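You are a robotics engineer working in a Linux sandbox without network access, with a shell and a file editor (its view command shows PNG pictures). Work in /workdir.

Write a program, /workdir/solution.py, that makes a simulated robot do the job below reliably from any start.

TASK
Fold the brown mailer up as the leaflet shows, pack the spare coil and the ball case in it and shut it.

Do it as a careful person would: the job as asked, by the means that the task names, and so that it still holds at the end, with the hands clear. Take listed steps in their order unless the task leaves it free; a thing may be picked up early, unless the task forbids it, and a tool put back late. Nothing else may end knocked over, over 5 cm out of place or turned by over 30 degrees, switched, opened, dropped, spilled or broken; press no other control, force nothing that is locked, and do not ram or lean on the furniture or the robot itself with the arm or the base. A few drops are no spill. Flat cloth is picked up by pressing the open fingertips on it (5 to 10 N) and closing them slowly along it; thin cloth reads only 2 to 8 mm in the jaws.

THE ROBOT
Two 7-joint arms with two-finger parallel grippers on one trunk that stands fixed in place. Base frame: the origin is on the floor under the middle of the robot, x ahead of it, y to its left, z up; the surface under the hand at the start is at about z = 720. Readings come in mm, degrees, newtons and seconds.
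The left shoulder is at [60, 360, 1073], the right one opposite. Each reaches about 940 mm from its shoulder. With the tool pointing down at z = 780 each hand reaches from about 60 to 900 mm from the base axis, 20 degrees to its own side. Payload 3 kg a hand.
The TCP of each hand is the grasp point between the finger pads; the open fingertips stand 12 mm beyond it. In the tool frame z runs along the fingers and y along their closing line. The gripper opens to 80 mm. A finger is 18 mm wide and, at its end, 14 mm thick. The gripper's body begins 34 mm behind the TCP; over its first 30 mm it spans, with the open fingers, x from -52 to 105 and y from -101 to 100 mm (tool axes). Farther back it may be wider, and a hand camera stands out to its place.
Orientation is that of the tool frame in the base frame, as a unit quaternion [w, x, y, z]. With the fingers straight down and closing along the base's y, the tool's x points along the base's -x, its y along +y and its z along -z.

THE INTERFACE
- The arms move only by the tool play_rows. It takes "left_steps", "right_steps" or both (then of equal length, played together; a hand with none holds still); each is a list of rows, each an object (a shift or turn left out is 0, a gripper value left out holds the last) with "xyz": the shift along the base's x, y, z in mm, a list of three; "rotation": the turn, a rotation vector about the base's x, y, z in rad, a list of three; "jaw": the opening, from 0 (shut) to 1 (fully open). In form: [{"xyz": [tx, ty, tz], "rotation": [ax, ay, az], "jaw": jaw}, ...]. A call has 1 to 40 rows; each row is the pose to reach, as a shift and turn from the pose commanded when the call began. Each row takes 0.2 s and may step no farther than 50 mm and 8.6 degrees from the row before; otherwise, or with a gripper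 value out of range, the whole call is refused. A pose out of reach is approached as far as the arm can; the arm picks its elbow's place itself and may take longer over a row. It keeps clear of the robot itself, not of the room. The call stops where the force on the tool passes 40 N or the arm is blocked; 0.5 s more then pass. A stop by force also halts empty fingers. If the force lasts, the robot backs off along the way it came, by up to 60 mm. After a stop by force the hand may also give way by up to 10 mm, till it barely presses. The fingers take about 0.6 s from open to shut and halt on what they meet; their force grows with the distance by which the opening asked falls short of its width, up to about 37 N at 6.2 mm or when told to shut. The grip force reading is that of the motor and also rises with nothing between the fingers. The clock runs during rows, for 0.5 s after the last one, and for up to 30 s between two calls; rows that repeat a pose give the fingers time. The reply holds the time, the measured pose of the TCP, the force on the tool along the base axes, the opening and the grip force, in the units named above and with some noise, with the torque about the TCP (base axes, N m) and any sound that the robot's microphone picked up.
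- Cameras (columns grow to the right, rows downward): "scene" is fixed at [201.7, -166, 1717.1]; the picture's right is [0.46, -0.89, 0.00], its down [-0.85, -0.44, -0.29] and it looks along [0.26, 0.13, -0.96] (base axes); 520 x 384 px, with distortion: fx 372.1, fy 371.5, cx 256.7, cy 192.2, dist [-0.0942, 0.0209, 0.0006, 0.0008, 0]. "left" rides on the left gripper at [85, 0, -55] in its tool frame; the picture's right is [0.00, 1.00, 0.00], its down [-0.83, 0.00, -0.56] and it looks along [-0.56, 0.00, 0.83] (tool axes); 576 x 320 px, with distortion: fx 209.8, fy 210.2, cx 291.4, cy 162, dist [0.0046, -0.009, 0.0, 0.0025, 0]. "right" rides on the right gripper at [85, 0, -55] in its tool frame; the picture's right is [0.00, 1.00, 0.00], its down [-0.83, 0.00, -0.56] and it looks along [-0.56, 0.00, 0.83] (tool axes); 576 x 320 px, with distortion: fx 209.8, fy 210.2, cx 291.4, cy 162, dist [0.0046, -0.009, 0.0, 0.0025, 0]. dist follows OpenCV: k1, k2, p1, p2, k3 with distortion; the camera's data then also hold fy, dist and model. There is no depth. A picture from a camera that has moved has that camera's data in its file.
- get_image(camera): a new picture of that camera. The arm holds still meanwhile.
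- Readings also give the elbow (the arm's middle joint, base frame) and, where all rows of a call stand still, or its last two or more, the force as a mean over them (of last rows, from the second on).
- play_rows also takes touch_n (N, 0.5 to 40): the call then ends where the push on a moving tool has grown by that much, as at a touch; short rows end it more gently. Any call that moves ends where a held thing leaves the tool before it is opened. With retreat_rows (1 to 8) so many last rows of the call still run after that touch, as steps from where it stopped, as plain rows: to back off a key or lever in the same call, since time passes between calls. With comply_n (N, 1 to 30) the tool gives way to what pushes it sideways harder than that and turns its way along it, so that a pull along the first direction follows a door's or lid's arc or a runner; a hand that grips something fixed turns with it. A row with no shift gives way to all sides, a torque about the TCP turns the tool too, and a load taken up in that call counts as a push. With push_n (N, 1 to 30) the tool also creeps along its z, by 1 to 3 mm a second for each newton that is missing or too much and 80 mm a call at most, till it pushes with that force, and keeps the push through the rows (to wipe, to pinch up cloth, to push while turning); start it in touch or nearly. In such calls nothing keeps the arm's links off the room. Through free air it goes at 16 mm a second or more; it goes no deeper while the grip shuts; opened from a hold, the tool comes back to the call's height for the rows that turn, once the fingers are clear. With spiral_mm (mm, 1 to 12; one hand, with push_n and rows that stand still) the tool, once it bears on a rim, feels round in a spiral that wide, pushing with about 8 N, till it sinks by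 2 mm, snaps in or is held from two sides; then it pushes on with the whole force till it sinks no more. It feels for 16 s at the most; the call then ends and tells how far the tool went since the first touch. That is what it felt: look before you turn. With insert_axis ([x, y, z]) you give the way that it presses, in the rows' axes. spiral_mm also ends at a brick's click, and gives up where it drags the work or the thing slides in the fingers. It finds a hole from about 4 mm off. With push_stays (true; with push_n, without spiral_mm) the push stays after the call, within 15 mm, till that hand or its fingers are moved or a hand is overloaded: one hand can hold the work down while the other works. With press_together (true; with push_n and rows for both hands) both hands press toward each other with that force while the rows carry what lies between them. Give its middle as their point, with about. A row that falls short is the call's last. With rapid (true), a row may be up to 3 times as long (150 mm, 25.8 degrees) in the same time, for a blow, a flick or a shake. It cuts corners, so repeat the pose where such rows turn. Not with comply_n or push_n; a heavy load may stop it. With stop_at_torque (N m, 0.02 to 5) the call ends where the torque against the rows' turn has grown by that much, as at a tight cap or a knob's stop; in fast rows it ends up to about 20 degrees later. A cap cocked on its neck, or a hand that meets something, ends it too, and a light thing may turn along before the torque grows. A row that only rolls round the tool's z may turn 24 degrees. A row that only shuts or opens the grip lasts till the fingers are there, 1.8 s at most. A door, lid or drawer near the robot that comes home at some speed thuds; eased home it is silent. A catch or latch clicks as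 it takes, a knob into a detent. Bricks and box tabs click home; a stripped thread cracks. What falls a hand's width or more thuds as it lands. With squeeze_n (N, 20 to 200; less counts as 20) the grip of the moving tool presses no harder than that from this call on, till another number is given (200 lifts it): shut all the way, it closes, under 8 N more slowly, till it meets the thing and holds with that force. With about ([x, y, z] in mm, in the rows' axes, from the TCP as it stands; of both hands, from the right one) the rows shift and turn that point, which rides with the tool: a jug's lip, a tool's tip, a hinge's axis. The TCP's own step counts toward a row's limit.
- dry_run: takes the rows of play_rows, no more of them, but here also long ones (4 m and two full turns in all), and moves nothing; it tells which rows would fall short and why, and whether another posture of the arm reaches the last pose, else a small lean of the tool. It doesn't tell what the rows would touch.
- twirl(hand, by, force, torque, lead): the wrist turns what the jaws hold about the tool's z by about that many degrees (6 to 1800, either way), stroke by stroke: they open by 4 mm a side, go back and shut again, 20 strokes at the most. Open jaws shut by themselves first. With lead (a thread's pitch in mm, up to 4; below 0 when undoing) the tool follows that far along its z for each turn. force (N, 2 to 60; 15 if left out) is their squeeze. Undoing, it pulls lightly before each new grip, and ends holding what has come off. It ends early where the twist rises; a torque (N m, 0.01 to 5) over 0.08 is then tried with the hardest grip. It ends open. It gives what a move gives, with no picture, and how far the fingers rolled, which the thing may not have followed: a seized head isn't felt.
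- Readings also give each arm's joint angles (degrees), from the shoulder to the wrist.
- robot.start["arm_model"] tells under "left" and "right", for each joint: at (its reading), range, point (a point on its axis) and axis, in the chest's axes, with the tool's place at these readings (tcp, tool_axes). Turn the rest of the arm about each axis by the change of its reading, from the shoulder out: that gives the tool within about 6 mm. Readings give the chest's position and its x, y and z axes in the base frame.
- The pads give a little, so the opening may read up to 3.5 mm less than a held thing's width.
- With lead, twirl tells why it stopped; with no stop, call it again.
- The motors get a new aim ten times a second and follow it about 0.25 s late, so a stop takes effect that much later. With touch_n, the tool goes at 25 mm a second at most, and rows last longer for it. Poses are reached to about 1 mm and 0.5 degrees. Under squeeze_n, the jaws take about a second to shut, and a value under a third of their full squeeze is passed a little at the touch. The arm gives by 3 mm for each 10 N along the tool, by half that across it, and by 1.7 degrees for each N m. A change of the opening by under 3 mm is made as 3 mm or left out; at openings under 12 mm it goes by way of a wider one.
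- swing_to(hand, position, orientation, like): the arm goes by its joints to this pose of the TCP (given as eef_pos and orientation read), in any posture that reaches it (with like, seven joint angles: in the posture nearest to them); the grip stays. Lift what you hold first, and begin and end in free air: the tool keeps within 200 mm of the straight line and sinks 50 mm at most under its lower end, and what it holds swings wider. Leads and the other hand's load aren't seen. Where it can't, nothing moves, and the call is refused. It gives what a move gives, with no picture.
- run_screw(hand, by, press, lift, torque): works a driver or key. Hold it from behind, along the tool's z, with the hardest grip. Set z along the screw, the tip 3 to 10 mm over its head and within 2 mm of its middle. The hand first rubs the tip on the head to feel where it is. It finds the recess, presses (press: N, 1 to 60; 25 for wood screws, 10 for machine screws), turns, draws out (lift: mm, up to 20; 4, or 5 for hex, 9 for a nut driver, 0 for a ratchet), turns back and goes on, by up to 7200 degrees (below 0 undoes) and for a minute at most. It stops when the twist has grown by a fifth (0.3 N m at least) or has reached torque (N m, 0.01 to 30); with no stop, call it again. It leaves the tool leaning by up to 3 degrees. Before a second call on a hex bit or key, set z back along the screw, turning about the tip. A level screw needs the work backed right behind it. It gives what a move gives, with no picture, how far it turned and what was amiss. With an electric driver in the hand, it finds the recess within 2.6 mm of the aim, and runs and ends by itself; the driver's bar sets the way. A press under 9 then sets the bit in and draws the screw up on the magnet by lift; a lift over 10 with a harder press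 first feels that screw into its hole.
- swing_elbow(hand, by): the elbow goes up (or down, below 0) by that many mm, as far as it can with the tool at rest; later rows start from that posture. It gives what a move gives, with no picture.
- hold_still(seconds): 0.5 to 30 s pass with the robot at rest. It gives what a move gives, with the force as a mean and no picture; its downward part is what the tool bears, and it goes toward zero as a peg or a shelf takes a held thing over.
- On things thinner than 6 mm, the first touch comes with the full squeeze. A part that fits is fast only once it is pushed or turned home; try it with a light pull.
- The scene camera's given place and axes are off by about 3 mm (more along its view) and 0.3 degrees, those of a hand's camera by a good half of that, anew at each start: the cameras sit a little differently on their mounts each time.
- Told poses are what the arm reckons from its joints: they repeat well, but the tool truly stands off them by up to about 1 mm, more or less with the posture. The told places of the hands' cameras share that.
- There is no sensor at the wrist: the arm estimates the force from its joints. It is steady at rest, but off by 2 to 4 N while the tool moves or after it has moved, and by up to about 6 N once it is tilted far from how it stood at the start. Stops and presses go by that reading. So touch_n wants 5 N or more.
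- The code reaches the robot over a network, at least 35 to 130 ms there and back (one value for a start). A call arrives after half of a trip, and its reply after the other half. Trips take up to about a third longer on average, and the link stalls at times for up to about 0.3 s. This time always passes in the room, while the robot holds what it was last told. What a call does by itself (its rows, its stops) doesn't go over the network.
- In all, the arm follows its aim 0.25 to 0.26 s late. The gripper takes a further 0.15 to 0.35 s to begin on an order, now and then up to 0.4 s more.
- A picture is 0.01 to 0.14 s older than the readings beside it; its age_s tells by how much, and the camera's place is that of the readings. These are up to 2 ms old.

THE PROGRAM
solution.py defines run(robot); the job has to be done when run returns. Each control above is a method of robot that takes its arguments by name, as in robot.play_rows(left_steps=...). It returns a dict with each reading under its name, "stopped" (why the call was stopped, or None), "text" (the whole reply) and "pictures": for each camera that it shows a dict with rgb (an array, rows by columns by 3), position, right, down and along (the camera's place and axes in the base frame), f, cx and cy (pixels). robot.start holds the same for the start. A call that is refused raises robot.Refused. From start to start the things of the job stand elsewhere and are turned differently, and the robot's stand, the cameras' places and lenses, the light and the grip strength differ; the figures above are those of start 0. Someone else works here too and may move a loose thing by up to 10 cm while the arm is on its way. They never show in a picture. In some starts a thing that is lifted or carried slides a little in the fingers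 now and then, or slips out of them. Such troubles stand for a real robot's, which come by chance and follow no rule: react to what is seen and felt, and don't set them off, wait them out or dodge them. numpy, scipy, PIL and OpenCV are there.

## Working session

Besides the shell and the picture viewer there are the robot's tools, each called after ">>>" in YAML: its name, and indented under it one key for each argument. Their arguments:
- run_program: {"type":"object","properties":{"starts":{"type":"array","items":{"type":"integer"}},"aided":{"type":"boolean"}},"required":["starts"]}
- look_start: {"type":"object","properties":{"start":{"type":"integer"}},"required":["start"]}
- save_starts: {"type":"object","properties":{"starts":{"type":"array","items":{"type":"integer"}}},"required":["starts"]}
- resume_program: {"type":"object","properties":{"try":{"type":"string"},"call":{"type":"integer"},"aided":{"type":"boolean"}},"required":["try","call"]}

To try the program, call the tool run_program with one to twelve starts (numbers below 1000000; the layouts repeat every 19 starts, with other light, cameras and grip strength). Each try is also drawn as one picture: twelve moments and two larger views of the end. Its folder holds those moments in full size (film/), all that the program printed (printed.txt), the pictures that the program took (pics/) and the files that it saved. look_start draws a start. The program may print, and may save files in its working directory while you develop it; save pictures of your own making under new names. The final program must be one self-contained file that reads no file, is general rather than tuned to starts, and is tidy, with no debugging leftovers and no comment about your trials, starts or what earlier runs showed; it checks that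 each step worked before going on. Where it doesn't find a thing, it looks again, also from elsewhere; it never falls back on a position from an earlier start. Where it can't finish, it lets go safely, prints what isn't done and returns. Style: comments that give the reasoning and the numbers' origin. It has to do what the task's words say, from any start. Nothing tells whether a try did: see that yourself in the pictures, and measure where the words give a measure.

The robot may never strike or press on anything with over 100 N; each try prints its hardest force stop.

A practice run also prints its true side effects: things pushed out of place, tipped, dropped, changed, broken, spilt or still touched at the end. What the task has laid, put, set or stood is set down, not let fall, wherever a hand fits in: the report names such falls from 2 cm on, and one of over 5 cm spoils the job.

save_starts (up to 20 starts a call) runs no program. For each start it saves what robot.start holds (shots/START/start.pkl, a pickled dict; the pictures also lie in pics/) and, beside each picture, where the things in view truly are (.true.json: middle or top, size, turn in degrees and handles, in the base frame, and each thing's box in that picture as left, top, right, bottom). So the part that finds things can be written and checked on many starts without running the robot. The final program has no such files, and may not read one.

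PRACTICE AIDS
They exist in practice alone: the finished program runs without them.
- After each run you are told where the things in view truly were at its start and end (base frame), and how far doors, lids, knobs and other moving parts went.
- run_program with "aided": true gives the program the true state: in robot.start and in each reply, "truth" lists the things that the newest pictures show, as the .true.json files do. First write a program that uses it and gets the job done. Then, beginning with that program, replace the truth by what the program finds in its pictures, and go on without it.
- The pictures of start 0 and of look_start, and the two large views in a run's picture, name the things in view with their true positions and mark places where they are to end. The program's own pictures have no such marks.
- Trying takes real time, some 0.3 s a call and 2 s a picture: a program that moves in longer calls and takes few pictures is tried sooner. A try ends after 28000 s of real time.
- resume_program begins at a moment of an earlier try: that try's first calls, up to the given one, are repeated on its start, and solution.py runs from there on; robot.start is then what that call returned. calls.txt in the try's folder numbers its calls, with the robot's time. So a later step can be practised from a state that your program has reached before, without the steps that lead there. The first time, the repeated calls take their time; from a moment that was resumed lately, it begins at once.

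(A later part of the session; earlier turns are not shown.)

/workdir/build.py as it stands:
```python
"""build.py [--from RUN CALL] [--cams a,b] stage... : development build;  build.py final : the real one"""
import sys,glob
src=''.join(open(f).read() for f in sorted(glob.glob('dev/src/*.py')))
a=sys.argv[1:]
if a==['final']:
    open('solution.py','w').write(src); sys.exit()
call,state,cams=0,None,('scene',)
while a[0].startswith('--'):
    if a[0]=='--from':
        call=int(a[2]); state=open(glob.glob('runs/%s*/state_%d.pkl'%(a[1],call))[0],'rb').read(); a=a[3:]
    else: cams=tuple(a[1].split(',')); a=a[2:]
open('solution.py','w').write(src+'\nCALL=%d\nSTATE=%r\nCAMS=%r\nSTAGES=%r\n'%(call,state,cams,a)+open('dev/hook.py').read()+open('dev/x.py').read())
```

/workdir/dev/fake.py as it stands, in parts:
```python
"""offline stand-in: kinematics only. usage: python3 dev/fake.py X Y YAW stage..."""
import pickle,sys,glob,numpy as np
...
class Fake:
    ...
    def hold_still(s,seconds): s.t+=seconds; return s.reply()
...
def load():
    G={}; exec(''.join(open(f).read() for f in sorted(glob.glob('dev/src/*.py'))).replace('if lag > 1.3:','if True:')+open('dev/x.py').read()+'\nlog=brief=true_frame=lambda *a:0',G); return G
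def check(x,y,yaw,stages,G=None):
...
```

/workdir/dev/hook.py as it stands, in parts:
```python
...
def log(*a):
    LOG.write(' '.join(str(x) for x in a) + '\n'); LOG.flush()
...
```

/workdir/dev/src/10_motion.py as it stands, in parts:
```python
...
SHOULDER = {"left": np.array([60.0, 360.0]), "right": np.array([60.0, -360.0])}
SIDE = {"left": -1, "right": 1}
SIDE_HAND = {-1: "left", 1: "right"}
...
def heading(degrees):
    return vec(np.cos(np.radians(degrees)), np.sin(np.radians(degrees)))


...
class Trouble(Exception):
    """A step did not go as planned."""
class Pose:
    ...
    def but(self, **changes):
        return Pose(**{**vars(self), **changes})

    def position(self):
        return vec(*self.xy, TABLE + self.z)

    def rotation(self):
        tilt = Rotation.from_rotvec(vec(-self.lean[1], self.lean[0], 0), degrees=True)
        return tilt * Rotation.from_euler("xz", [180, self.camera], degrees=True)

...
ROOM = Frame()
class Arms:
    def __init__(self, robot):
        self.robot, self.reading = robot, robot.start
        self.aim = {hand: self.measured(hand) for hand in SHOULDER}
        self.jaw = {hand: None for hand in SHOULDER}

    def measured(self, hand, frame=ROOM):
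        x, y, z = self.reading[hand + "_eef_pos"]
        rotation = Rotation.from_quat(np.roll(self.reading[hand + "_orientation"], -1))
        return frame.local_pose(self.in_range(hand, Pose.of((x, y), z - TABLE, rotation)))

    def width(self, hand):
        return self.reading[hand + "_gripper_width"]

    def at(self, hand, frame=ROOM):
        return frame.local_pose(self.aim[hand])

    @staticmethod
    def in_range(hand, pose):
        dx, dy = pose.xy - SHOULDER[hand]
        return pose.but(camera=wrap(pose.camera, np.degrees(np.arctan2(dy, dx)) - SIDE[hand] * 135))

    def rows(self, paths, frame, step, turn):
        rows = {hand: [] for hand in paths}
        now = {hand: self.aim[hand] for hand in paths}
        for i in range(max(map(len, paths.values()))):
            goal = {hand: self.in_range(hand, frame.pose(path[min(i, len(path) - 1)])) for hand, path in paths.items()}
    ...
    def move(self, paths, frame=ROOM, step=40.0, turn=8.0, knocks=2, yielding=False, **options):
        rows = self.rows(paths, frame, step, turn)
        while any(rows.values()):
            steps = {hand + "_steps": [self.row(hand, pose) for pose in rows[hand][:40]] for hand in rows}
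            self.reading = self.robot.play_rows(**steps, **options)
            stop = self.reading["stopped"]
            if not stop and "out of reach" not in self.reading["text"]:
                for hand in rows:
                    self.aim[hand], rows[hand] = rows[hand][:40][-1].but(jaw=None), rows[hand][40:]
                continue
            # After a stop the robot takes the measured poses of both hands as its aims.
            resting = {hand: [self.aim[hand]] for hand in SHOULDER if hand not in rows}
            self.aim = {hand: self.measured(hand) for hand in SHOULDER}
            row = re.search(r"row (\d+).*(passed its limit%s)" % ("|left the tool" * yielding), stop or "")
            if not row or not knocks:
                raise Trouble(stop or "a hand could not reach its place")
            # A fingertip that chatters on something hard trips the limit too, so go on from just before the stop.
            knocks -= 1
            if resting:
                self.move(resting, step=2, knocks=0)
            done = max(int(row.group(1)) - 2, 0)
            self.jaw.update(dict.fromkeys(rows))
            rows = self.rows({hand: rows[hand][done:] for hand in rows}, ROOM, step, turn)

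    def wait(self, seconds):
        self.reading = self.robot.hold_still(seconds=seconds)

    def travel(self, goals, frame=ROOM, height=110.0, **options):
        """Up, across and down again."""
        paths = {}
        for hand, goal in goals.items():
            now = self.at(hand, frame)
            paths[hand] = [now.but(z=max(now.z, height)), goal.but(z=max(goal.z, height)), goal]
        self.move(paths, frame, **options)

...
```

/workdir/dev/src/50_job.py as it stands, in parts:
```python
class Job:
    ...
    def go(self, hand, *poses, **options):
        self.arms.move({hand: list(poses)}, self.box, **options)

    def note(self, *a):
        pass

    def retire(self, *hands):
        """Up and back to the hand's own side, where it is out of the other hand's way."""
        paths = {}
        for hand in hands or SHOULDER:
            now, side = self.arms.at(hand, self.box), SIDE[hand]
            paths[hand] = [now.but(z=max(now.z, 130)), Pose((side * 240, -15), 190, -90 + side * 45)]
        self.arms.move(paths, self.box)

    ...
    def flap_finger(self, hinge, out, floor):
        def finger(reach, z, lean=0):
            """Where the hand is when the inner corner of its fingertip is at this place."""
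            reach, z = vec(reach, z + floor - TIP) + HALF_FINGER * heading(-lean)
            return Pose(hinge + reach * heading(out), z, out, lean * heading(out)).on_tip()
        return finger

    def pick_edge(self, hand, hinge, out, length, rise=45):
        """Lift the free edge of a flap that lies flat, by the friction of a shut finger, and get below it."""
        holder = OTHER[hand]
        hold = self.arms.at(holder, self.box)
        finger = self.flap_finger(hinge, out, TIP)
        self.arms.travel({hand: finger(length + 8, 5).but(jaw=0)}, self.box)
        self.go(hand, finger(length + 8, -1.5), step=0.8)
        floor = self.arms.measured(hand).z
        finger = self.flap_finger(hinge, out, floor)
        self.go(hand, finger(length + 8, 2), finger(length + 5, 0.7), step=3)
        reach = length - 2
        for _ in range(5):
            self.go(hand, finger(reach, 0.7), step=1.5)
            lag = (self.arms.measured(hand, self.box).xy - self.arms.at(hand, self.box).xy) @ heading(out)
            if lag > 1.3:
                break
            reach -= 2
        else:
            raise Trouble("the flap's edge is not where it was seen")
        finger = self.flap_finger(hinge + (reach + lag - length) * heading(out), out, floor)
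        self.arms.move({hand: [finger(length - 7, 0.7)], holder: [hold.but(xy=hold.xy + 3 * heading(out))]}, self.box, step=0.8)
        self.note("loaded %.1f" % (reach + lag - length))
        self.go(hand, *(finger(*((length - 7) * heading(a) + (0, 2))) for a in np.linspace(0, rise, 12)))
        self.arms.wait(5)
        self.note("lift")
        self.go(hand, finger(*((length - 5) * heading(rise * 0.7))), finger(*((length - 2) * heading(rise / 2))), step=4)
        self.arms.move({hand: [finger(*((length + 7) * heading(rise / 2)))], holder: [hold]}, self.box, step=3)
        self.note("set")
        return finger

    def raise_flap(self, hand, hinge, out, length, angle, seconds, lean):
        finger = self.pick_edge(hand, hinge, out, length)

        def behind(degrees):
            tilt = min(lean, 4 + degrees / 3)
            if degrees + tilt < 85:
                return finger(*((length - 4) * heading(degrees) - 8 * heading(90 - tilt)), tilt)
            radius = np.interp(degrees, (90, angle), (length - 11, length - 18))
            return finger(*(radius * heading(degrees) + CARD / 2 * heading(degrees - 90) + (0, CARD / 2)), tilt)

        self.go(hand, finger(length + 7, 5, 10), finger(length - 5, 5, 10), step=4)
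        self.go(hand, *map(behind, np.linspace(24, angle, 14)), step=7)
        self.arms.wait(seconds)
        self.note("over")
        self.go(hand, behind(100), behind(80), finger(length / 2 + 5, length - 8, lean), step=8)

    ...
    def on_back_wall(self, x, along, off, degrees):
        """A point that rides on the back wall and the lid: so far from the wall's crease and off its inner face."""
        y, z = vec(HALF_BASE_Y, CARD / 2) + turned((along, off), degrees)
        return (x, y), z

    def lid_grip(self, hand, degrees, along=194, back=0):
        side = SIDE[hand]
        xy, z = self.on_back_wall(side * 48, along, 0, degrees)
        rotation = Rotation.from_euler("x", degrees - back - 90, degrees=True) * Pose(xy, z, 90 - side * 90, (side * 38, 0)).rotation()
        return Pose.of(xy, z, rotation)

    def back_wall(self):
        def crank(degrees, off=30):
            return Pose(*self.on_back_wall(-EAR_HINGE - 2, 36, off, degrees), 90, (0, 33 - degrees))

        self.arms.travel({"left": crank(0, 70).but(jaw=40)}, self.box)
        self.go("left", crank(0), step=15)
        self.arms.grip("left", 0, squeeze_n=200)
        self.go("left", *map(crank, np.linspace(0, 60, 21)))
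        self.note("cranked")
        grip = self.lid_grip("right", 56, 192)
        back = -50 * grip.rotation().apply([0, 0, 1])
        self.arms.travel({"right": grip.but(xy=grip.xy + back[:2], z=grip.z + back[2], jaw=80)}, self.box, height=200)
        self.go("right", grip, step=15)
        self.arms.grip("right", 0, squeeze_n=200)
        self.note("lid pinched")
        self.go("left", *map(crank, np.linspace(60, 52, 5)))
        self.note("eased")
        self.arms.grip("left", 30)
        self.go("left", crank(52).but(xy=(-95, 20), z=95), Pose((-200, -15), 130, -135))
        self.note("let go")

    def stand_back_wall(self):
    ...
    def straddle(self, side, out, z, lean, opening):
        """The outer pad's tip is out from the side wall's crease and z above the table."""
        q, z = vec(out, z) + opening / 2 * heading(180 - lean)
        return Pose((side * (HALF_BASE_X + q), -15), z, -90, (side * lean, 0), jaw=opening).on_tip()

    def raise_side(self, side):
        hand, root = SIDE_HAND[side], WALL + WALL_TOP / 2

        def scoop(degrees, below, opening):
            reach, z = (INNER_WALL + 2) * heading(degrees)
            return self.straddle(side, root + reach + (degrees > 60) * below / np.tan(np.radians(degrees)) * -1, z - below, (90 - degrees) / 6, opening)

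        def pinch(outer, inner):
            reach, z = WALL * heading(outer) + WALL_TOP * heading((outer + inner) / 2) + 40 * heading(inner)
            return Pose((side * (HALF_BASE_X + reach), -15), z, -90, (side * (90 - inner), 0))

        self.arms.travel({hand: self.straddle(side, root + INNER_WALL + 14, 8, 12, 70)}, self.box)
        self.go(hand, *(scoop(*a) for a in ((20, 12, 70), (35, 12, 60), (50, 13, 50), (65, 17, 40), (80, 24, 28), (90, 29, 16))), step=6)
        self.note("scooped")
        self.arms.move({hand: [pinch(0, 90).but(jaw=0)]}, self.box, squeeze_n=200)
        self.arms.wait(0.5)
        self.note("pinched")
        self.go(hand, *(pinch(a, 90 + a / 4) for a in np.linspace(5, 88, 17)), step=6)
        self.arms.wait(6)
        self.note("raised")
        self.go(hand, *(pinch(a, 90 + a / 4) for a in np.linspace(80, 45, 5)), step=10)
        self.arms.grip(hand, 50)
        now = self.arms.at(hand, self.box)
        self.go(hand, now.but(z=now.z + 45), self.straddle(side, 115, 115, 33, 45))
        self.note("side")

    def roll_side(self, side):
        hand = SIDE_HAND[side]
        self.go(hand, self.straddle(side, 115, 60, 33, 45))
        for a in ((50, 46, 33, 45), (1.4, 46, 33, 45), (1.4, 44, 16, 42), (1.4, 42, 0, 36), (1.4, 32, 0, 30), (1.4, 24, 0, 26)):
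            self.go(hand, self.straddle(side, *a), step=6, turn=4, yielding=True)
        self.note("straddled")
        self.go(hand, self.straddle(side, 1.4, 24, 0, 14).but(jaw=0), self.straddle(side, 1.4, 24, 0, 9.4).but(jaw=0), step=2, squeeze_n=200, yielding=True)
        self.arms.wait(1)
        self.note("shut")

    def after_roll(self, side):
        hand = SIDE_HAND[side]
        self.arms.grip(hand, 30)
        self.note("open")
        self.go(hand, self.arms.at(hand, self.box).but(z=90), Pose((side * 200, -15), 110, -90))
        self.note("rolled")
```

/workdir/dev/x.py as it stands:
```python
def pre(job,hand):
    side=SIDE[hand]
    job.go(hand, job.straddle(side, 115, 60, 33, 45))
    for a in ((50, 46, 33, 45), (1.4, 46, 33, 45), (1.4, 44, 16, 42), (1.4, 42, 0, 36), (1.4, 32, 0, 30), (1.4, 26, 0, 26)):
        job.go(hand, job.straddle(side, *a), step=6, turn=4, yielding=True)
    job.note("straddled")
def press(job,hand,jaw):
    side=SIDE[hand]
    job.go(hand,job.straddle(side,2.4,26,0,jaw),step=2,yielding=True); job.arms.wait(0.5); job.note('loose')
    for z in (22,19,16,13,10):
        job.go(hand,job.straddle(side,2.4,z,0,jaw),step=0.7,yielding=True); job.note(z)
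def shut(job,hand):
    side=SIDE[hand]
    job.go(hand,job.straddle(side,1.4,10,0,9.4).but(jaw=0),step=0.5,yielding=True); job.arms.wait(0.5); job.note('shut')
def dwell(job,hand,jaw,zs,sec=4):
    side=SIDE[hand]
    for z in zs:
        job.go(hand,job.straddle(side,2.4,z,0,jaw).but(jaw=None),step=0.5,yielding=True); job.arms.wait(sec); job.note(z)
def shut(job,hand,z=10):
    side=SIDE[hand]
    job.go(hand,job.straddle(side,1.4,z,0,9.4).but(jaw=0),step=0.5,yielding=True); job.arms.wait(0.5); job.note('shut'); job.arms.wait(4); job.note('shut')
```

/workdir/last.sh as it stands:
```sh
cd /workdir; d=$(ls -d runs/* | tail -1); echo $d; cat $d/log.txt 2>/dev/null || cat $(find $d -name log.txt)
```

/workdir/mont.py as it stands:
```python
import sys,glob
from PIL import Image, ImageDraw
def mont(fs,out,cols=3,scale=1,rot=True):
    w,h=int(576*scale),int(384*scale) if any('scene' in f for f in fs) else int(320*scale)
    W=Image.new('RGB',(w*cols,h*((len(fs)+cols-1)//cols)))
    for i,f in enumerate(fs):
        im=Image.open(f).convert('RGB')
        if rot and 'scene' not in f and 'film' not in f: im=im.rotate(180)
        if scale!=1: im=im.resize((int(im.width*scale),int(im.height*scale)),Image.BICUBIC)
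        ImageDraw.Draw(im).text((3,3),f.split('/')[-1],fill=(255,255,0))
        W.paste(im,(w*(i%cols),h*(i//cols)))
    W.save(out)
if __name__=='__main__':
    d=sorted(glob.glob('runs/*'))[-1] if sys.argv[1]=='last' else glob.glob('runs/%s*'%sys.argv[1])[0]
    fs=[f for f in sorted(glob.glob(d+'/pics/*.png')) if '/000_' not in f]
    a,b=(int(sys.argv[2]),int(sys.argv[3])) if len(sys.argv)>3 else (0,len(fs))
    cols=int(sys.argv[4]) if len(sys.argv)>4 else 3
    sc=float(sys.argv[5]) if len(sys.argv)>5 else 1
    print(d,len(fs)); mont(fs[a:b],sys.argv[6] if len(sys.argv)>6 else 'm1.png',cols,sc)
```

>>> resume_program:
  try: "045_start7"
  call: 230
  aided: true

```text
start 7: the program ran to its end; ended at 449 s after 24 calls; force stops 2, the hardest at 40 N; side effects: spares flap is still touched; picture: runs/046_start7/film.png
truly, at the start (base frame, mm): brown mailer middle [521.0, 25.0, 721.0], turned -95.0 degrees; spare coil middle [614.0, 223.0, 729.0], turned -171.0 degrees; brown mailer inside top [525.0, 25.0, 723.0], turned -95.0 degrees; ball case middle [662.0, -241.0, 729.0], turned -132.0 degrees; brown mailer left wall top middle [535.0, 177.0, 721.0], turned to 0.0 degrees (shut 90.0, open 0.0); brown mailer left inner wall middle [538.0, 210.0, 721.0], turned to 0.0 degrees (shut 90.0, open 0.0); brown mailer left outer wall middle [532.0, 144.0, 721.0], turned to -0.0 degrees (shut 90.0, open 0.0); brown mailer left back ear middle [612.0, 125.0, 721.0], turned to 0.0 degrees (shut 90.0, open 0.0); brown mailer left front ear middle [450.0, 140.0, 721.0], turned to -0.0 degrees (shut 90.0, open 0.0); brown mailer left lid wing middle [694.0, 109.0, 721.0], turned to 0.0 degrees (shut 90.0, open 0.0); brown mailer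 right inner wall middle [504.0, -160.0, 721.0], turned to 0.0 degrees (shut 90.0, open 0.0); brown mailer right wall top middle [507.0, -127.0, 721.0], turned to 0.0 degrees (shut 90.0, open 0.0); brown mailer back wall middle [604.0, 18.0, 721.0], turned to -0.0 degrees (shut 90.0, open 0.0); brown mailer right outer wall middle [510.0, -93.0, 721.0], turned to -0.0 degrees (shut 90.0, open 0.0); brown mailer front wall middle [439.0, 33.0, 721.0], turned to 0.0 degrees (shut 90.0, open 0.0); brown mailer right back ear middle [592.0, -90.0, 721.0], turned to 0.0 degrees (shut 90.0, open 0.0)
truly, at the end (base frame, mm): brown mailer middle [516.0, 31.0, 721.0], turned -94.0 degrees; spare coil middle [614.0, 223.0, 729.0], turned -171.0 degrees; brown mailer inside top [520.0, 31.0, 723.0], turned -94.0 degrees; brown mailer tuck flap middle [558.0, 28.0, 910.0], turned to -6.0 degrees (shut 90.0, open 0.0); brown mailer left wall top middle [525.0, 157.0, 772.0], turned to 41.1 degrees (shut 90.0, open 0.0); brown mailer right lid wing middle [557.0, -71.0, 833.0], turned to 0.1 degrees (shut 90.0, open 0.0); brown mailer lid middle [564.0, 28.0, 833.0], turned to 8.8 degrees (shut 90.0, open 0.0); brown mailer left inner wall middle [523.0, 128.0, 781.0], turned to 76.7 degrees (shut 90.0, open 0.0); brown mailer left lid wing middle [572.0, 127.0, 833.0], turned to -1.4 degrees (shut 90.0, open 0.0); brown mailer left outer wall middle [524.0, 139.0, 745.0], turned to 51.0 degrees (shut 90.0, open 0.0); brown mailer left back ear middle [553.0, 116.0, 751.0], turned to 84.7 degrees (shut 90.0, open 0.0); brown mailer left front ear middle [443.0, 145.0, 725.0], turned to 0.4 degrees (shut 90.0, open 0.0); brown mailer right back ear middle [540.0, -58.0, 751.0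], turned to 84.7 degrees (shut 90.0, open 0.0); brown mailer back wall middle [569.0, 27.0, 752.0], turned to 88.0 degrees (shut 90.0, open 0.0); brown mailer right outer wall middle [507.0, -87.0, 722.0], turned to 0.3 degrees (shut 90.0, open 0.0); brown mailer front wall middle [434.0, 37.0, 725.0], turned to 7.5 degrees (shut 90.0, open 0.0)
truly, parts that move: brown mailer left wall top turns from 90 (shut) to 0 (open) degrees: 0 at the start, -0.8 to 75 on the way, 41.1 at the end; brown mailer left inner wall turns from 90 (shut) to 0 (open) degrees: 0 at the start, 0 to 139 on the way, 76.7 at the end; brown mailer left outer wall turns from 90 (shut) to 0 (open) degrees: -0 at the start, -4.7 to 90.5 on the way, 51 at the end; brown mailer left back ear turns from 90 (shut) to 0 (open) degrees: 0 at the start, 0 to 140.5 on the way, 84.7 at the end; brown mailer left front ear turns from 90 (shut) to 0 (open) degrees: -0 at the start, -0 to 0.5 on the way, 0.4 at the end; brown mailer left lid wing turns from 90 (shut) to 0 (open) degrees: 0 at the start, -1.5 to 0.2 on the way, -1.4 at the end; brown mailer right inner wall turns from 90 (shut) to 0 (open) degrees: 0 at the start, 0 to 28.6 on the way, 28.4 at the end; brown mailer right wall top turns from 90 (shut) to 0 (open) degrees: 0 at the start, -0.1 to 1.6 on the way, 1 at the end
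```

```bash
cd /workdir && ./last.sh | grep -v -e loaded -e ' lift' -e ' set:' -e true_frame; python3 mont.py last 4 10 2 1
```

```text
runs/046_start7
233 t=414 10: box(-1 -1 0) bw=88 fw=8 lbe=89 liw=112 low=90 lwt=58 l=9 rbe=85 tf=-6 || l(-82 -14 33) e(1 1 11) F(-1 -7 28) w17 | r(51 41 194) e(1 1 5) F(1 1 12) w3 | 
236 t=420 9: box(-1 -1 0) bw=88 fw=8 lbe=89 liw=97 low=89 lwt=75 l=9 rbe=85 tf=-6 || l(-82 -13 32) e(1 2 11) F(-2 -6 27) w16 | r(51 41 194) e(1 1 5) F(1 1 12) w3 | 
239 t=426 8: box(-1 -1 -1) bw=88 fw=8 lbe=89 liw=96 low=89 lwt=75 l=9 rbe=85 tf=-6 || l(-82 -13 32) e(1 2 12) F(-3 -6 28) w16 | r(51 41 194) e(1 1 5) F(1 1 12) w3 | 
242 t=431 8: box(-1 -1 -1) bw=88 fw=8 lbe=89 liw=96 low=89 lwt=75 l=9 rbe=85 tf=-6 || l(-82 -13 32) e(1 2 12) F(-1 -5 28) w16 | r(51 41 194) e(1 1 5) F(1 1 12) w3 | 
245 t=437 7: box(-1 -1 -1) bw=88 fw=8 lbe=89 liw=96 low=89 lwt=75 l=9 rbe=85 tf=-6 || l(-82 -13 32) e(1 2 13) F(-2 -5 30) w16 | r(51 41 193) e(1 1 4) F(1 1 12) w3 | 
== call 245 after dwell(job,"left",15,(10,9,8,8,7))
248 t=440 shut: box(-1 -1 -1) bw=88 fw=8 lbe=89 liw=97 low=89 lwt=75 l=9 rbe=85 tf=-6 || l(-83 -13 32) e(2 2 13) F(1 -6 30) w16 | r(51 41 193) e(1 1 4) F(1 0 12) w3 | 
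250 t=444 shut: box(-1 -1 -1) bw=88 fw=8 lbe=89 liw=98 low=89 lwt=74 l=9 rbe=85 tf=-6 || l(-83 -12 32) e(2 3 13) F(1 -6 30) w16 | r(51 41 193) e(1 1 4) F(1 0 12) w3 | 
== call 250 after shut(job,"left",7)
252 t=447 open: box(0 0 0) bw=88 fw=8 lbe=89 liw=105 low=89 lwt=61 l=9 rbe=85 tf=-6 || l(-84 -13 33) e(1 2 14) F(3 1 2) w30 | r(51 42 193) e(1 1 4) F(2 2 12) w3 | 
254 t=449 rolled: box(-1 0 0) bw=88 fw=8 liw=77 low=51 lwt=41 l=9 rbe=85 tf=-6 || l(-200 -15 109) e(0 0 -1) F(1 1 1) w30 | r(51 42 193) e(1 1 4) F(1 1 11) w3 | 
== call 254 after job.after_roll(-1)
runs/046_start7 10
```

View /workdir/m1.png

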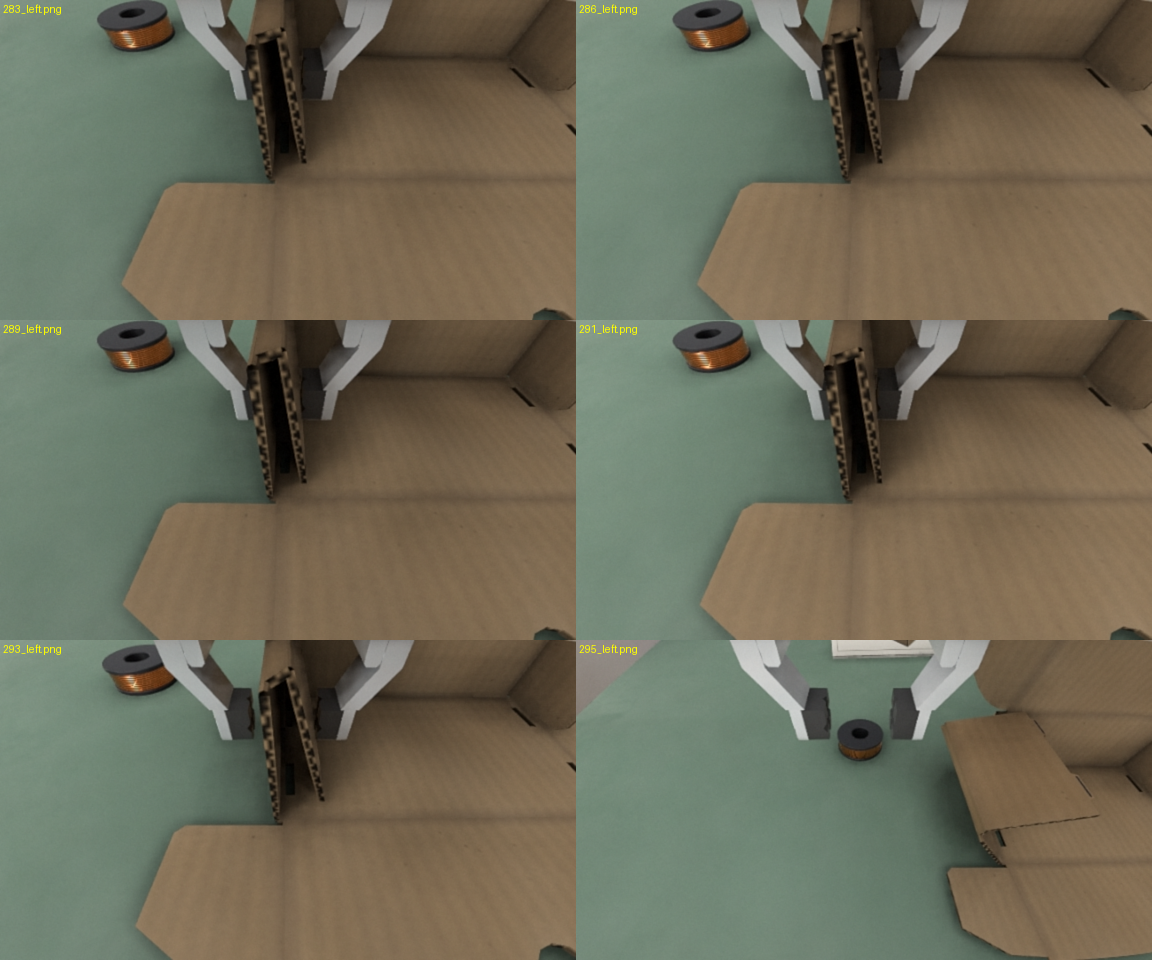

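```bash
cd /workdir && cat >> dev/x.py <<'E'
def ph2(job,hand,jaw):
    side=SIDE[hand]
    job.go(hand,job.straddle(side,2.4,20,0,15).but(jaw=None),step=2,yielding=True); job.note('eased')
    job.go(hand,job.straddle(side,1.4,20,0,9.4).but(jaw=jaw),step=1,yielding=True); job.arms.wait(1); job.note('narrow')
    for z in (14,9,8,7):
        job.go(hand,job.straddle(side,1.4,z,0,9.4).but(jaw=None),step=0.7,yielding=True); job.arms.wait(3); job.note(z); log(job.arms.reading['left_finger_force'], [l for l in job.arms.reading['text'].split('\n') if 'sound' in l or 'click' in l])
E
python3 build.py --from 046 245 --cams left 'ph2(job,"left",8)' 'job.after_roll(-1)'
```

```text
(no output)
```

>>> resume_program:
  try: "046_start7"
  call: 245
  aided: true

```text
start 7: the program ran to its end; ended at 471 s after 23 calls; force stops 0; side effects: spares flap is still touched; picture: runs/047_start7/film.png
truly, at the start (base frame, mm): brown mailer middle [521.0, 25.0, 721.0], turned -95.0 degrees; spare coil middle [614.0, 223.0, 729.0], turned -171.0 degrees; brown mailer inside top [525.0, 25.0, 723.0], turned -95.0 degrees; ball case middle [662.0, -241.0, 729.0], turned -132.0 degrees; brown mailer left wall top middle [535.0, 177.0, 721.0], turned to 0.0 degrees (shut 90.0, open 0.0); brown mailer left inner wall middle [538.0, 210.0, 721.0], turned to 0.0 degrees (shut 90.0, open 0.0); brown mailer left outer wall middle [532.0, 144.0, 721.0], turned to -0.0 degrees (shut 90.0, open 0.0); brown mailer left back ear middle [612.0, 125.0, 721.0], turned to 0.0 degrees (shut 90.0, open 0.0); brown mailer left front ear middle [450.0, 140.0, 721.0], turned to -0.0 degrees (shut 90.0, open 0.0); brown mailer left lid wing middle [694.0, 109.0, 721.0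], turned to 0.0 degrees (shut 90.0, open 0.0); brown mailer right inner wall middle [504.0, -160.0, 721.0], turned to 0.0 degrees (shut 90.0, open 0.0); brown mailer right wall top middle [507.0, -127.0, 721.0], turned to 0.0 degrees (shut 90.0, open 0.0); brown mailer back wall middle [604.0, 18.0, 721.0], turned to -0.0 degrees (shut 90.0, open 0.0); brown mailer right outer wall middle [510.0, -93.0, 721.0], turned to -0.0 degrees (shut 90.0, open 0.0); brown mailer front wall middle [439.0, 33.0, 721.0], turned to 0.0 degrees (shut 90.0, open 0.0); brown mailer right back ear middle [592.0, -90.0, 721.0], turned to 0.0 degrees (shut 90.0, open 0.0)
truly, at the end (base frame, mm): brown mailer middle [515.0, 31.0, 721.0], turned -94.0 degrees; spare coil middle [614.0, 223.0, 729.0], turned -171.0 degrees; brown mailer inside top [519.0, 31.0, 723.0], turned -94.0 degrees; brown mailer tuck flap middle [558.0, 28.0, 911.0], turned to -4.5 degrees (shut 90.0, open 0.0); brown mailer right lid wing middle [556.0, -71.0, 833.0], turned to 0.1 degrees (shut 90.0, open 0.0); brown mailer lid middle [563.0, 28.0, 833.0], turned to 5.5 degrees (shut 90.0, open 0.0); brown mailer left lid wing middle [570.0, 127.0, 833.0], turned to -1.3 degrees (shut 90.0, open 0.0); brown mailer left wall top middle [520.0, 116.0, 783.0], turned to 88.8 degrees (shut 90.0, open 0.0); brown mailer left outer wall middle [521.0, 119.0, 752.0], turned to 89.5 degrees (shut 90.0, open 0.0); brown mailer left inner wall middle [520.0, 112.0, 753.0], turned to 90.5 degrees (shut 90.0, open 0.0); brown mailer left front ear middle [441.0, 144.0, 725.0], turned to 0.4 degrees (shut 90.0, open 0.0); brown mailer right back ear middle [538.0, -58.0, 751.0], turned to 84.7 degrees (shut 90.0, open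 0.0); brown mailer back wall middle [567.0, 27.0, 752.0], turned to 89.7 degrees (shut 90.0, open 0.0); brown mailer right outer wall middle [506.0, -88.0, 722.0], turned to 0.3 degrees (shut 90.0, open 0.0); brown mailer front wall middle [432.0, 37.0, 725.0], turned to 7.5 degrees (shut 90.0, open 0.0); leaflet middle [931.0, 43.0, 853.0], turned -90.0 degrees
truly, parts that move: brown mailer left wall top turns from 90 (shut) to 0 (open) degrees: 0 at the start, 0 to 89.9 on the way, 88.8 at the end; brown mailer left inner wall turns from 90 (shut) to 0 (open) degrees: 0 at the start, 0 to 115.2 on the way, 90.5 at the end; brown mailer left outer wall turns from 90 (shut) to 0 (open) degrees: -0 at the start, -0 to 90.1 on the way, 89.5 at the end; brown mailer left back ear turns from 90 (shut) to 0 (open) degrees: 0 at the start, 0 to 89.6 on the way, 89.5 at the end; brown mailer left front ear turns from 90 (shut) to 0 (open) degrees: -0 at the start, -0 to 0.4 on the way, 0.4 at the end; brown mailer left lid wing turns from 90 (shut) to 0 (open) degrees: 0 at the start, -1.4 to 0 on the way, -1.3 at the end; brown mailer right inner wall turns from 90 (shut) to 0 (open) degrees: 0 at the start, 0 to 0 on the way, 0 at the end; brown mailer right wall top turns from 90 (shut) to 0 (open) degrees: 0 at the start, 0 to 0 on the way, 0 at the end
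```

```bash
cd /workdir && ./last.sh | grep -v -e loaded -e ' lift' -e ' set:' -e true_frame; python3 mont.py last 2 8 2 1
```

```text
runs/047_start7
   ! 246 ['stopped in row 7 (left hand): the held thing left the tool; the commanded pose is now the measured one']
249 t=442 eased: box(-2 -2 -1) bw=89 fw=8 lbe=89 liw=106 low=90 lwt=67 l=6 rbe=85 tf=-4 || l(-83 -14 33) e(0 1 1) F(2 0 3) w15 | r(51 42 194) e(1 2 5) F(1 0 12) w3 | 
252 t=446 narrow: box(-1 -2 0) bw=88 fw=8 lbe=90 liw=112 low=90 lwt=67 l=7 rbe=85 tf=-5 || l(-85 -15 33) e(0 0 1) F(1 0 3) w9 | r(51 42 194) e(1 2 5) F(1 0 12) w3 | 
255 t=452 14: box(-1 -2 0) bw=88 fw=8 lbe=90 liw=102 low=90 lwt=79 l=7 rbe=85 tf=-5 || l(-85 -14 31) e(0 1 5) F(-1 -5 16) w10 | r(51 42 194) e(1 2 5) F(1 0 11) w3 | 
4.9 []
   ! 256 ['heard: click, click']
258 t=458 9: box(-1 -2 0) bw=89 fw=8 lbe=90 liw=96 low=90 lwt=85 l=6 rbe=85 tf=-5 || l(-85 -14 30) e(0 1 10) F(-2 -6 25) w10 | r(51 42 193) e(1 1 4) F(1 0 11) w3 | 
5.2 []
261 t=462 8: box(-1 -1 0) bw=89 fw=8 lbe=90 liw=93 low=90 lwt=88 l=6 rbe=85 tf=-5 || l(-85 -13 30) e(0 2 10) F(-3 -6 26) w10 | r(51 42 193) e(1 1 4) F(1 0 11) w3 | 
5.7 []
264 t=467 7: box(-1 -1 0) bw=90 fw=8 lbe=90 liw=90 low=90 lwt=90 l=6 rbe=85 tf=-5 || l(-85 -13 30) e(0 2 11) F(-3 -6 27) w10 | r(51 42 193) e(1 1 4) F(1 0 10) w3 | 
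5.6 []
== call 264 after ph2(job,"left",8)
266 t=469 open: box(-1 -1 0) bw=90 fw=8 lbe=89 liw=90 low=90 lwt=89 l=5 rbe=85 tf=-4 || l(-85 -14 30) e(0 1 11) F(2 0 0) w29 | r(51 42 193) e(1 2 4) F(0 -1 10) w3 | 
268 t=471 rolled: box(-1 -1 0) bw=90 fw=8 liw=90 low=90 lwt=89 l=6 rbe=85 tf=-4 || l(-200 -15 109) e(0 0 -1) F(2 0 0) w29 | r(51 42 193) e(1 1 4) F(-1 -1 10) w3 | 
== call 268 after job.after_roll(-1)
runs/047_start7 9
```

View /workdir/m1.png

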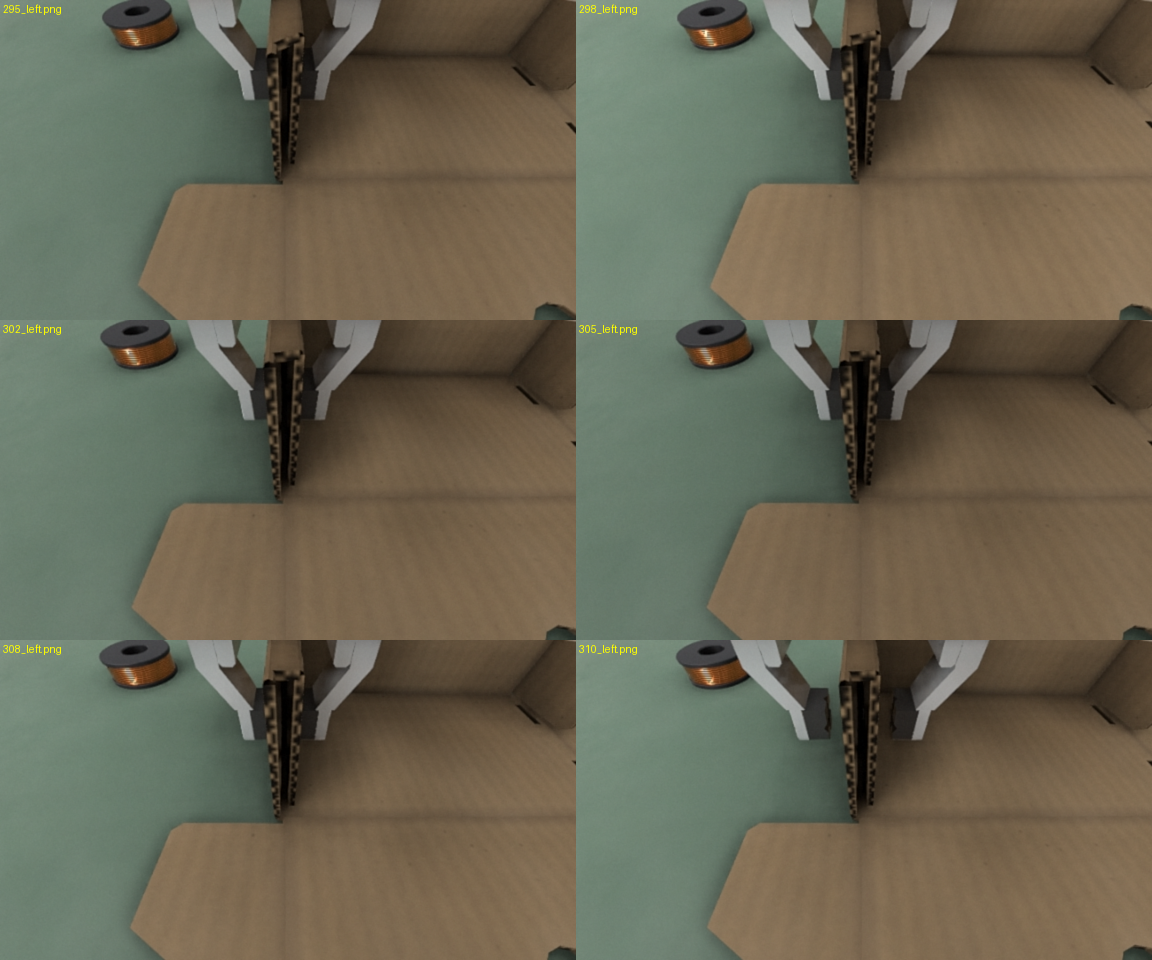

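```bash
cd /workdir && head -12 runs/045_start7/log.txt; sed -n 35,60p runs/045_start7/calls.txt | cut -c1-200
```

```text
   ! 42 ['stopped in row 7 (left hand): the force on the tool passed its limit at 40 N']
45 t=87 loaded -1.8: box(1 5 0) riw=29 || l(9 30 18) e(0 6 10) F(-3 3 19) w50 | r(26 -117 13) e(0 -3 0) F(0 -6 1) w0 | 
49 t=96 lift: box(1 5 0) fw=6 riw=29 || l(9 30 18) e(0 6 10) F(-2 3 18) w50 | r(26 -98 53) e(0 -1 0) F(-1 -1 -2) w0 | 
53 t=99 set: box(1 5 0) fw=6 riw=29 || l(9 30 18) e(0 3 10) F(-4 -3 21) w50 | r(25 -123 39) e(-1 -1 0) F(0 0 -1) w0 | 
   ! 55 ['stopped in row 5 (left hand): the force on the tool passed its limit at 40 N']
60 t=122 over: box(2 11 1) fw=8 riw=28 || l(9 33 18) e(1 6 10) F(-1 4 20) w50 | r(27 -23 28) e(1 1 0) F(-1 -2 0) w0 | 
63 t=126 front wall: box(2 11 1) fw=8 || l(9 33 18) e(1 5 10) F(-1 4 20) w50 | r(26 -98 61) e(0 1 0) F(-1 0 0) w0 | 
== call 64 after job.front_wall()
== call 65 after true_frame(job,("left",))
74 t=146 loaded 1.3: box(-1 1 0) fw=8 liw=28 riw=28 || l(-142 78 13) e(-7 0 0) F(-15 -2 0) w0 | r(48 79 18) e(4 1 10) F(9 -9 25) w50 | 
78 t=154 lift: box(-1 1 0) fw=8 lbe=43 liw=28 || l(-129 79 47) e(-6 1 4) F(-14 -2 10) w0 | r(49 80 18) e(4 2 10) F(9 -8 24) w50 | 
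82 t=158 set: box(-1 1 0) fw=8 lbe=21 liw=28 || l(-145 77 33) e(0 -1 0) F(1 -1 -1) w0 | r(49 80 18) e(1 2 10) F(1 -5 22) w50 | 
35 68.9 s play_rows
36 71.3 s play_rows
37 74.3 s play_rows
38 76.7 s play_rows
39 78.1 s play_rows
40 79.8 s play_rows
41 80.8 s play_rows
42 83.0 s play_rows
43 86.8 s play_rows
44 86.9 s get_image
45 87.0 s get_image
46 90.1 s play_rows
47 95.7 s hold_still
48 95.8 s get_image
49 95.9 s get_image
50 97.9 s play_rows
51 99.1 s play_rows
52 99.2 s get_image
53 99.3 s get_image
54 101.7 s play_rows
55 103.4 s play_rows
56 105.2 s play_rows
57 110.8 s play_rows
58 122.4 s hold_still
59 122.5 s get_image
60 122.6 s get_image
```

```bash
cd /workdir && python3 - <<'E'
s=open('dev/src/10_motion.py').read()
s=s.replace('''    @staticmethod
    def in_range''','''    def lag(self, hand, frame=ROOM):
        """How far the hand is held back from its aim: at about 2.3 N a millimetre, a finer gauge than the force reading."""
        return self.measured(hand, frame).position() - self.at(hand, frame).position()

    @staticmethod
    def in_range''')
s=s.replace('''            stop = self.reading["stopped"]
''','''            self.clicks += self.reading["text"].count("click")
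            stop = self.reading["stopped"]
''').replace('''        self.reading = self.robot.hold_still(seconds=seconds)
''','''        self.reading = self.robot.hold_still(seconds=seconds)
        self.clicks += self.reading["text"].count("click")
''').replace('''        self.jaw = {hand: None for hand in SHOULDER}
''','''        self.jaw = {hand: None for hand in SHOULDER}
        self.clicks = 0
''')
open('dev/src/10_motion.py','w').write(s)
s=open('dev/src/50_job.py').read()
a=s.index('        reach = length - 2\n'); b=s.index('    def raise_flap')
s=s[:a]+'''        reach, lag = length + 2, 0
        while lag < 6:
            reach -= np.clip(7 - lag, 1.5, 4)
            if reach < length - 20:
                raise Trouble("the flap's edge is not where it was seen")
            counter = hold.but(xy=hold.xy + (3 if lag > 1.3 else 0) * heading(out))
            self.arms.move({hand: [finger(reach, 0.7)], holder: [counter]}, self.box, step=1)
            lag = self.arms.lag(hand, self.box)[:2] @ heading(out)
        finger = self.flap_finger(hinge + (reach + lag - length) * heading(out), out, floor)
        self.note("loaded %.1f" % (reach + lag - length))
        self.go(hand, *(finger(*((length - 7) * heading(a) + (0, 2))) for a in np.linspace(0, rise, 12)))
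        self.arms.wait(5)
        self.note("lift")
        lifted = np.linalg.norm(self.arms.lag(hand)) > 2.5
        self.go(hand, finger(*((length - 5) * heading(rise * 0.7))), finger(*((length - 2) * heading(rise / 2))), step=4)
        self.arms.move({hand: [finger(*((length + 7) * heading(rise / 2)))], holder: [hold]}, self.box, step=3)
        if not lifted:
            raise Trouble("the flap slipped off the finger")
        return finger

'''+s[b:]
s=s.replace('''        self.note("eased")
''','').replace('''        self.note("let go")
''','''        self.go("right", grip.but(z=grip.z - 8), step=2)
        self.note("let go")
''').replace('''        self.note("scooped")
''','').replace('''        self.note("pinched")
''','').replace('''        self.note("cranked")
''','')
a=s.index('    def roll_side')
s=s[:a]+'''    def roll_side(self, side):
        hand = SIDE_HAND[side]
        path = ((115, 60, 33, 45), (50, 46, 33, 45), (1.4, 46, 33, 45), (1.4, 44, 16, 42), (1.4, 42, 0, 36), (1.4, 32, 0, 30), (1.4, 26, 0, 24))
        self.go(hand, *(self.straddle(side, *a) for a in path), step=6, turn=4, yielding=True)
        astride = self.straddle(side, 1.4, 26, 0, 9.4)
        self.go(hand, astride.but(jaw=8), step=2, yielding=True)
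        self.arms.wait(0.5)
        self.note("narrow")
        astride, clicks = astride.but(jaw=None), self.arms.clicks
        for _ in range(12):
            self.go(hand, astride.but(z=self.arms.measured(hand).z - 11), step=0.8, yielding=True)
            self.arms.wait(3)
            self.note("press")
            if self.arms.clicks >= clicks + 2:
                break
        self.arms.wait(5)
        self.go(hand, astride.but(z=self.arms.measured(hand).z), step=3, yielding=True)
        self.arms.grip(hand, 30)
        self.go(hand, astride.but(z=90), Pose((side * 200, -15), 110, -90))
        self.retire(hand)
        self.note("rolled")

    def take_lid(self, hand, x=48):
        grip = self.lid_grip(hand, 90, 192, x=x)
        back = -45 * grip.rotation().apply([0, 0, 1])
        self.arms.travel({hand: grip.but(xy=grip.xy + back[:2], z=grip.z + back[2], jaw=70)}, self.box, height=230)
        self.go(hand, grip, step=15)
        self.arms.grip(hand, 0, squeeze_n=200)
        self.go(hand, grip.but(z=grip.z - 5), step=1)
        self.note("lid taken")

    def drop_lid(self, hand):
        now = self.arms.measured(hand, self.box)
        self.go(hand, now, step=2)
        self.arms.grip(hand, 50)
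        back = -50 * now.rotation().apply([0, 0, 1])
        self.go(hand, now.but(xy=now.xy + back[:2], z=now.z + back[2]), step=15)
        self.retire(hand)
        self.note("lid free")
'''
s=s.replace("along=194, back=0):","along=194, back=0, x=48):").replace("self.on_back_wall(side * 48,","self.on_back_wall(side * x,")
open('dev/src/50_job.py','w').write(s)
s=open('dev/fake.py').read()
s=s.replace(".replace('if lag > 1.3:','if True:')",".replace('while lag < 6:','while reach > length - 6:').replace('if not lifted:','if False:')")
open('dev/fake.py','w').write(s)
E
: > dev/x.py
python3 dev/fake.py 510 25 -95 'job.front_wall()' '@fw=90 lfe=80 rfe=80 lbe=82 rbe=82 bw=90 low=90 lwt=90 liw=90 -tf' 'job.take_lid("left")' 'job.raise_side(1)' 'job.roll_side(1)' 'job.drop_lid("left")'
L='true_frame(job,("left",))'; R='true_frame(job,("right",))'
python3 build.py --from 036 34 --cams left,right 'job.front_wall()' $L 'job.back_ear(-1)' $L 'job.back_ear(1)' $L 'job.front_ear(-1)' $L 'job.front_ear(1)' $L 'job.back_wall()' $L 'job.stand_back_wall()' $L 'job.raise_side(-1)' 'job.roll_side(-1)' 'job.drop_lid("right")' $R 'job.take_lid("left")' $R 'job.raise_side(1)' 'job.roll_side(1)' 'job.drop_lid("left")' $L
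```

```text
base x 510
job.front_wall()             gap(1, 'cam', 'cam', 13, 28) lim(24, 'r', 'q4', 15) elbowY-343 far+187 err0 t56
job.take_lid("left")         gap(211, 'palm', 'palm', 17, 3) lim(32, 'l', 'q4', 16) elbowY-343 far+168 err0 t6
job.raise_side(1)            gap(13, 'palm', 'l7', 23, 32) lim(25, 'r', 'q4', 20) elbowY-343 far+166 err0 t26
job.roll_side(1)             gap(48, 'fing', 'palm', 44, 2) lim(25, 'r', 'q4', 45) elbowY-364 far+166 err0 t77
     r:cam/fw (-15, 33, 5)
     r:dark/rbe (-13, 32, 13)
     r:cam/rfe (-11, 33, 5)
     r:palm/rfe (-9, 31, 12)
     r:body/rfe (-9, 33, 5)
     r:f2/rfe (-8, 29, 1)
     r:u2/rfe (-6, 29, 1)
job.drop_lid("left")         gap(211, 'palm', 'palm', 46, 1) lim(30, 'l', 'q4', 49) elbowY-364 far+168 err0 t5
```

>>> resume_program:
  try: "036_start7"
  call: 34
  aided: true

```text
start 7: the program ran to its end; ended at 98 s after 21 calls; force stops 1, the hardest at 40 N; side effects: spares is still touched; picture: runs/048_start7/film.png
truly, at the start (base frame, mm): brown mailer middle [521.0, 25.0, 721.0], turned -95.0 degrees; spare coil middle [614.0, 223.0, 729.0], turned -171.0 degrees; brown mailer inside top [525.0, 25.0, 723.0], turned -95.0 degrees; ball case middle [662.0, -241.0, 729.0], turned -132.0 degrees; brown mailer left wall top middle [535.0, 177.0, 721.0], turned to 0.0 degrees (shut 90.0, open 0.0); brown mailer left inner wall middle [538.0, 210.0, 721.0], turned to 0.0 degrees (shut 90.0, open 0.0); brown mailer left outer wall middle [532.0, 144.0, 721.0], turned to -0.0 degrees (shut 90.0, open 0.0); brown mailer left back ear middle [612.0, 125.0, 721.0], turned to 0.0 degrees (shut 90.0, open 0.0); brown mailer left front ear middle [450.0, 140.0, 721.0], turned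 to -0.0 degrees (shut 90.0, open 0.0); brown mailer left lid wing middle [694.0, 109.0, 721.0], turned to 0.0 degrees (shut 90.0, open 0.0); brown mailer right inner wall middle [504.0, -160.0, 721.0], turned to 0.0 degrees (shut 90.0, open 0.0); brown mailer right wall top middle [507.0, -127.0, 721.0], turned to 0.0 degrees (shut 90.0, open 0.0); brown mailer back wall middle [604.0, 18.0, 721.0], turned to -0.0 degrees (shut 90.0, open 0.0); brown mailer right outer wall middle [510.0, -93.0, 721.0], turned to -0.0 degrees (shut 90.0, open 0.0); brown mailer front wall middle [439.0, 33.0, 721.0], turned to 0.0 degrees (shut 90.0, open 0.0); brown mailer right back ear middle [592.0, -90.0, 721.0], turned to 0.0 degrees (shut 90.0, open 0.0)
truly, at the end (base frame, mm): brown mailer middle [529.0, 25.0, 721.0], turned -95.0 degrees; spare coil middle [614.0, 223.0, 729.0], turned -171.0 degrees; brown mailer inside top [533.0, 24.0, 723.0], turned -95.0 degrees; ball case middle [662.0, -241.0, 729.0], turned -132.0 degrees; brown mailer back wall middle [612.0, 17.0, 721.0], turned to 0.0 degrees (shut 90.0, open 0.0); brown mailer front wall middle [446.0, 32.0, 722.0], turned to 0.1 degrees (shut 90.0, open 0.0); brown mailer right front ear middle [438.0, -76.0, 722.0], turned to 0.1 degrees (shut 90.0, open 0.0); brown mailer right outer wall middle [519.0, -94.0, 722.0], turned to 0.1 degrees (shut 90.0, open 0.0); brown mailer right back ear middle [601.0, -90.0, 722.0], turned to 0.2 degrees (shut 90.0, open 0.0); brown mailer left outer wall middle [539.0, 143.0, 722.0], turned to 0.3 degrees (shut 90.0, open 0.0); brown mailer left back ear middle [619.0, 125.0, 722.0], turned to 0.0 degrees (shut 90.0, open 0.0); brown mailer lid middle [693.0, 10.0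, 722.0], turned to -0.0 degrees (shut 90.0, open 0.0); brown mailer left front ear middle [457.0, 139.0, 722.0], turned to 0.0 degrees (shut 90.0, open 0.0); brown mailer right wall top middle [516.0, -128.0, 722.0], turned to -0.0 degrees (shut 90.0, open 0.0); brown mailer left wall top middle [542.0, 177.0, 722.0], turned to 0.1 degrees (shut 90.0, open 0.0); brown mailer left lid wing middle [701.0, 109.0, 722.0], turned to 0.0 degrees (shut 90.0, open 0.0)
truly, parts that move: brown mailer left wall top turns from 90 (shut) to 0 (open) degrees: 0 at the start, 0 to 0.1 on the way, 0.1 at the end; brown mailer left inner wall turns from 90 (shut) to 0 (open) degrees: 0 at the start, 0 to 28.8 on the way, 28.8 at the end; brown mailer left outer wall turns from 90 (shut) to 0 (open) degrees: -0 at the start, -0 to 0.3 on the way, 0.3 at the end; brown mailer left back ear turns from 90 (shut) to 0 (open) degrees: 0 at the start, 0 to 0 on the way, 0 at the end; brown mailer left front ear turns from 90 (shut) to 0 (open) degrees: -0 at the start, -0 to -0 on the way, 0 at the end; brown mailer left lid wing turns from 90 (shut) to 0 (open) degrees: 0 at the start, 0 to 0 on the way, 0 at the end; brown mailer right inner wall turns from 90 (shut) to 0 (open) degrees: 0 at the start, 0 to 28.6 on the way, 28.6 at the end; brown mailer right wall top turns from 90 (shut) to 0 (open) degrees: 0 at the start, 0 to 0 on the way, -0 at the end
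```

```bash
cd /workdir && ./last.sh | grep -v -e true_frame -e 'ear:' | cut -c1-200
```

```text
runs/048_start7
44 t=83 loaded -3.7: box(2 3 0)  || l(9 31 18) e(1 6 10) F(0 8 17) w50 | r(26 -119 13) e(0 -6 0) F(3 -17 3) w0 | 
   ! 45 ['stopped in row 3 (left hand): the force on the tool passed its limit at 40 N']
50 t=95 lift: box(0 7 0)  || l(9 31 18) e(0 7 10) F(-2 5 18) w50 | r(25 -96 53) e(-1 0 0) F(1 -1 -1) w0 | 
TROUBLE the flap slipped off the finger
55 t=98 trouble: box(0 7 0)  || l(9 31 18) e(0 4 10) F(-2 1 20) w50 | r(25 -121 38) e(-1 -1 0) F(-1 0 0) w0 | 
```

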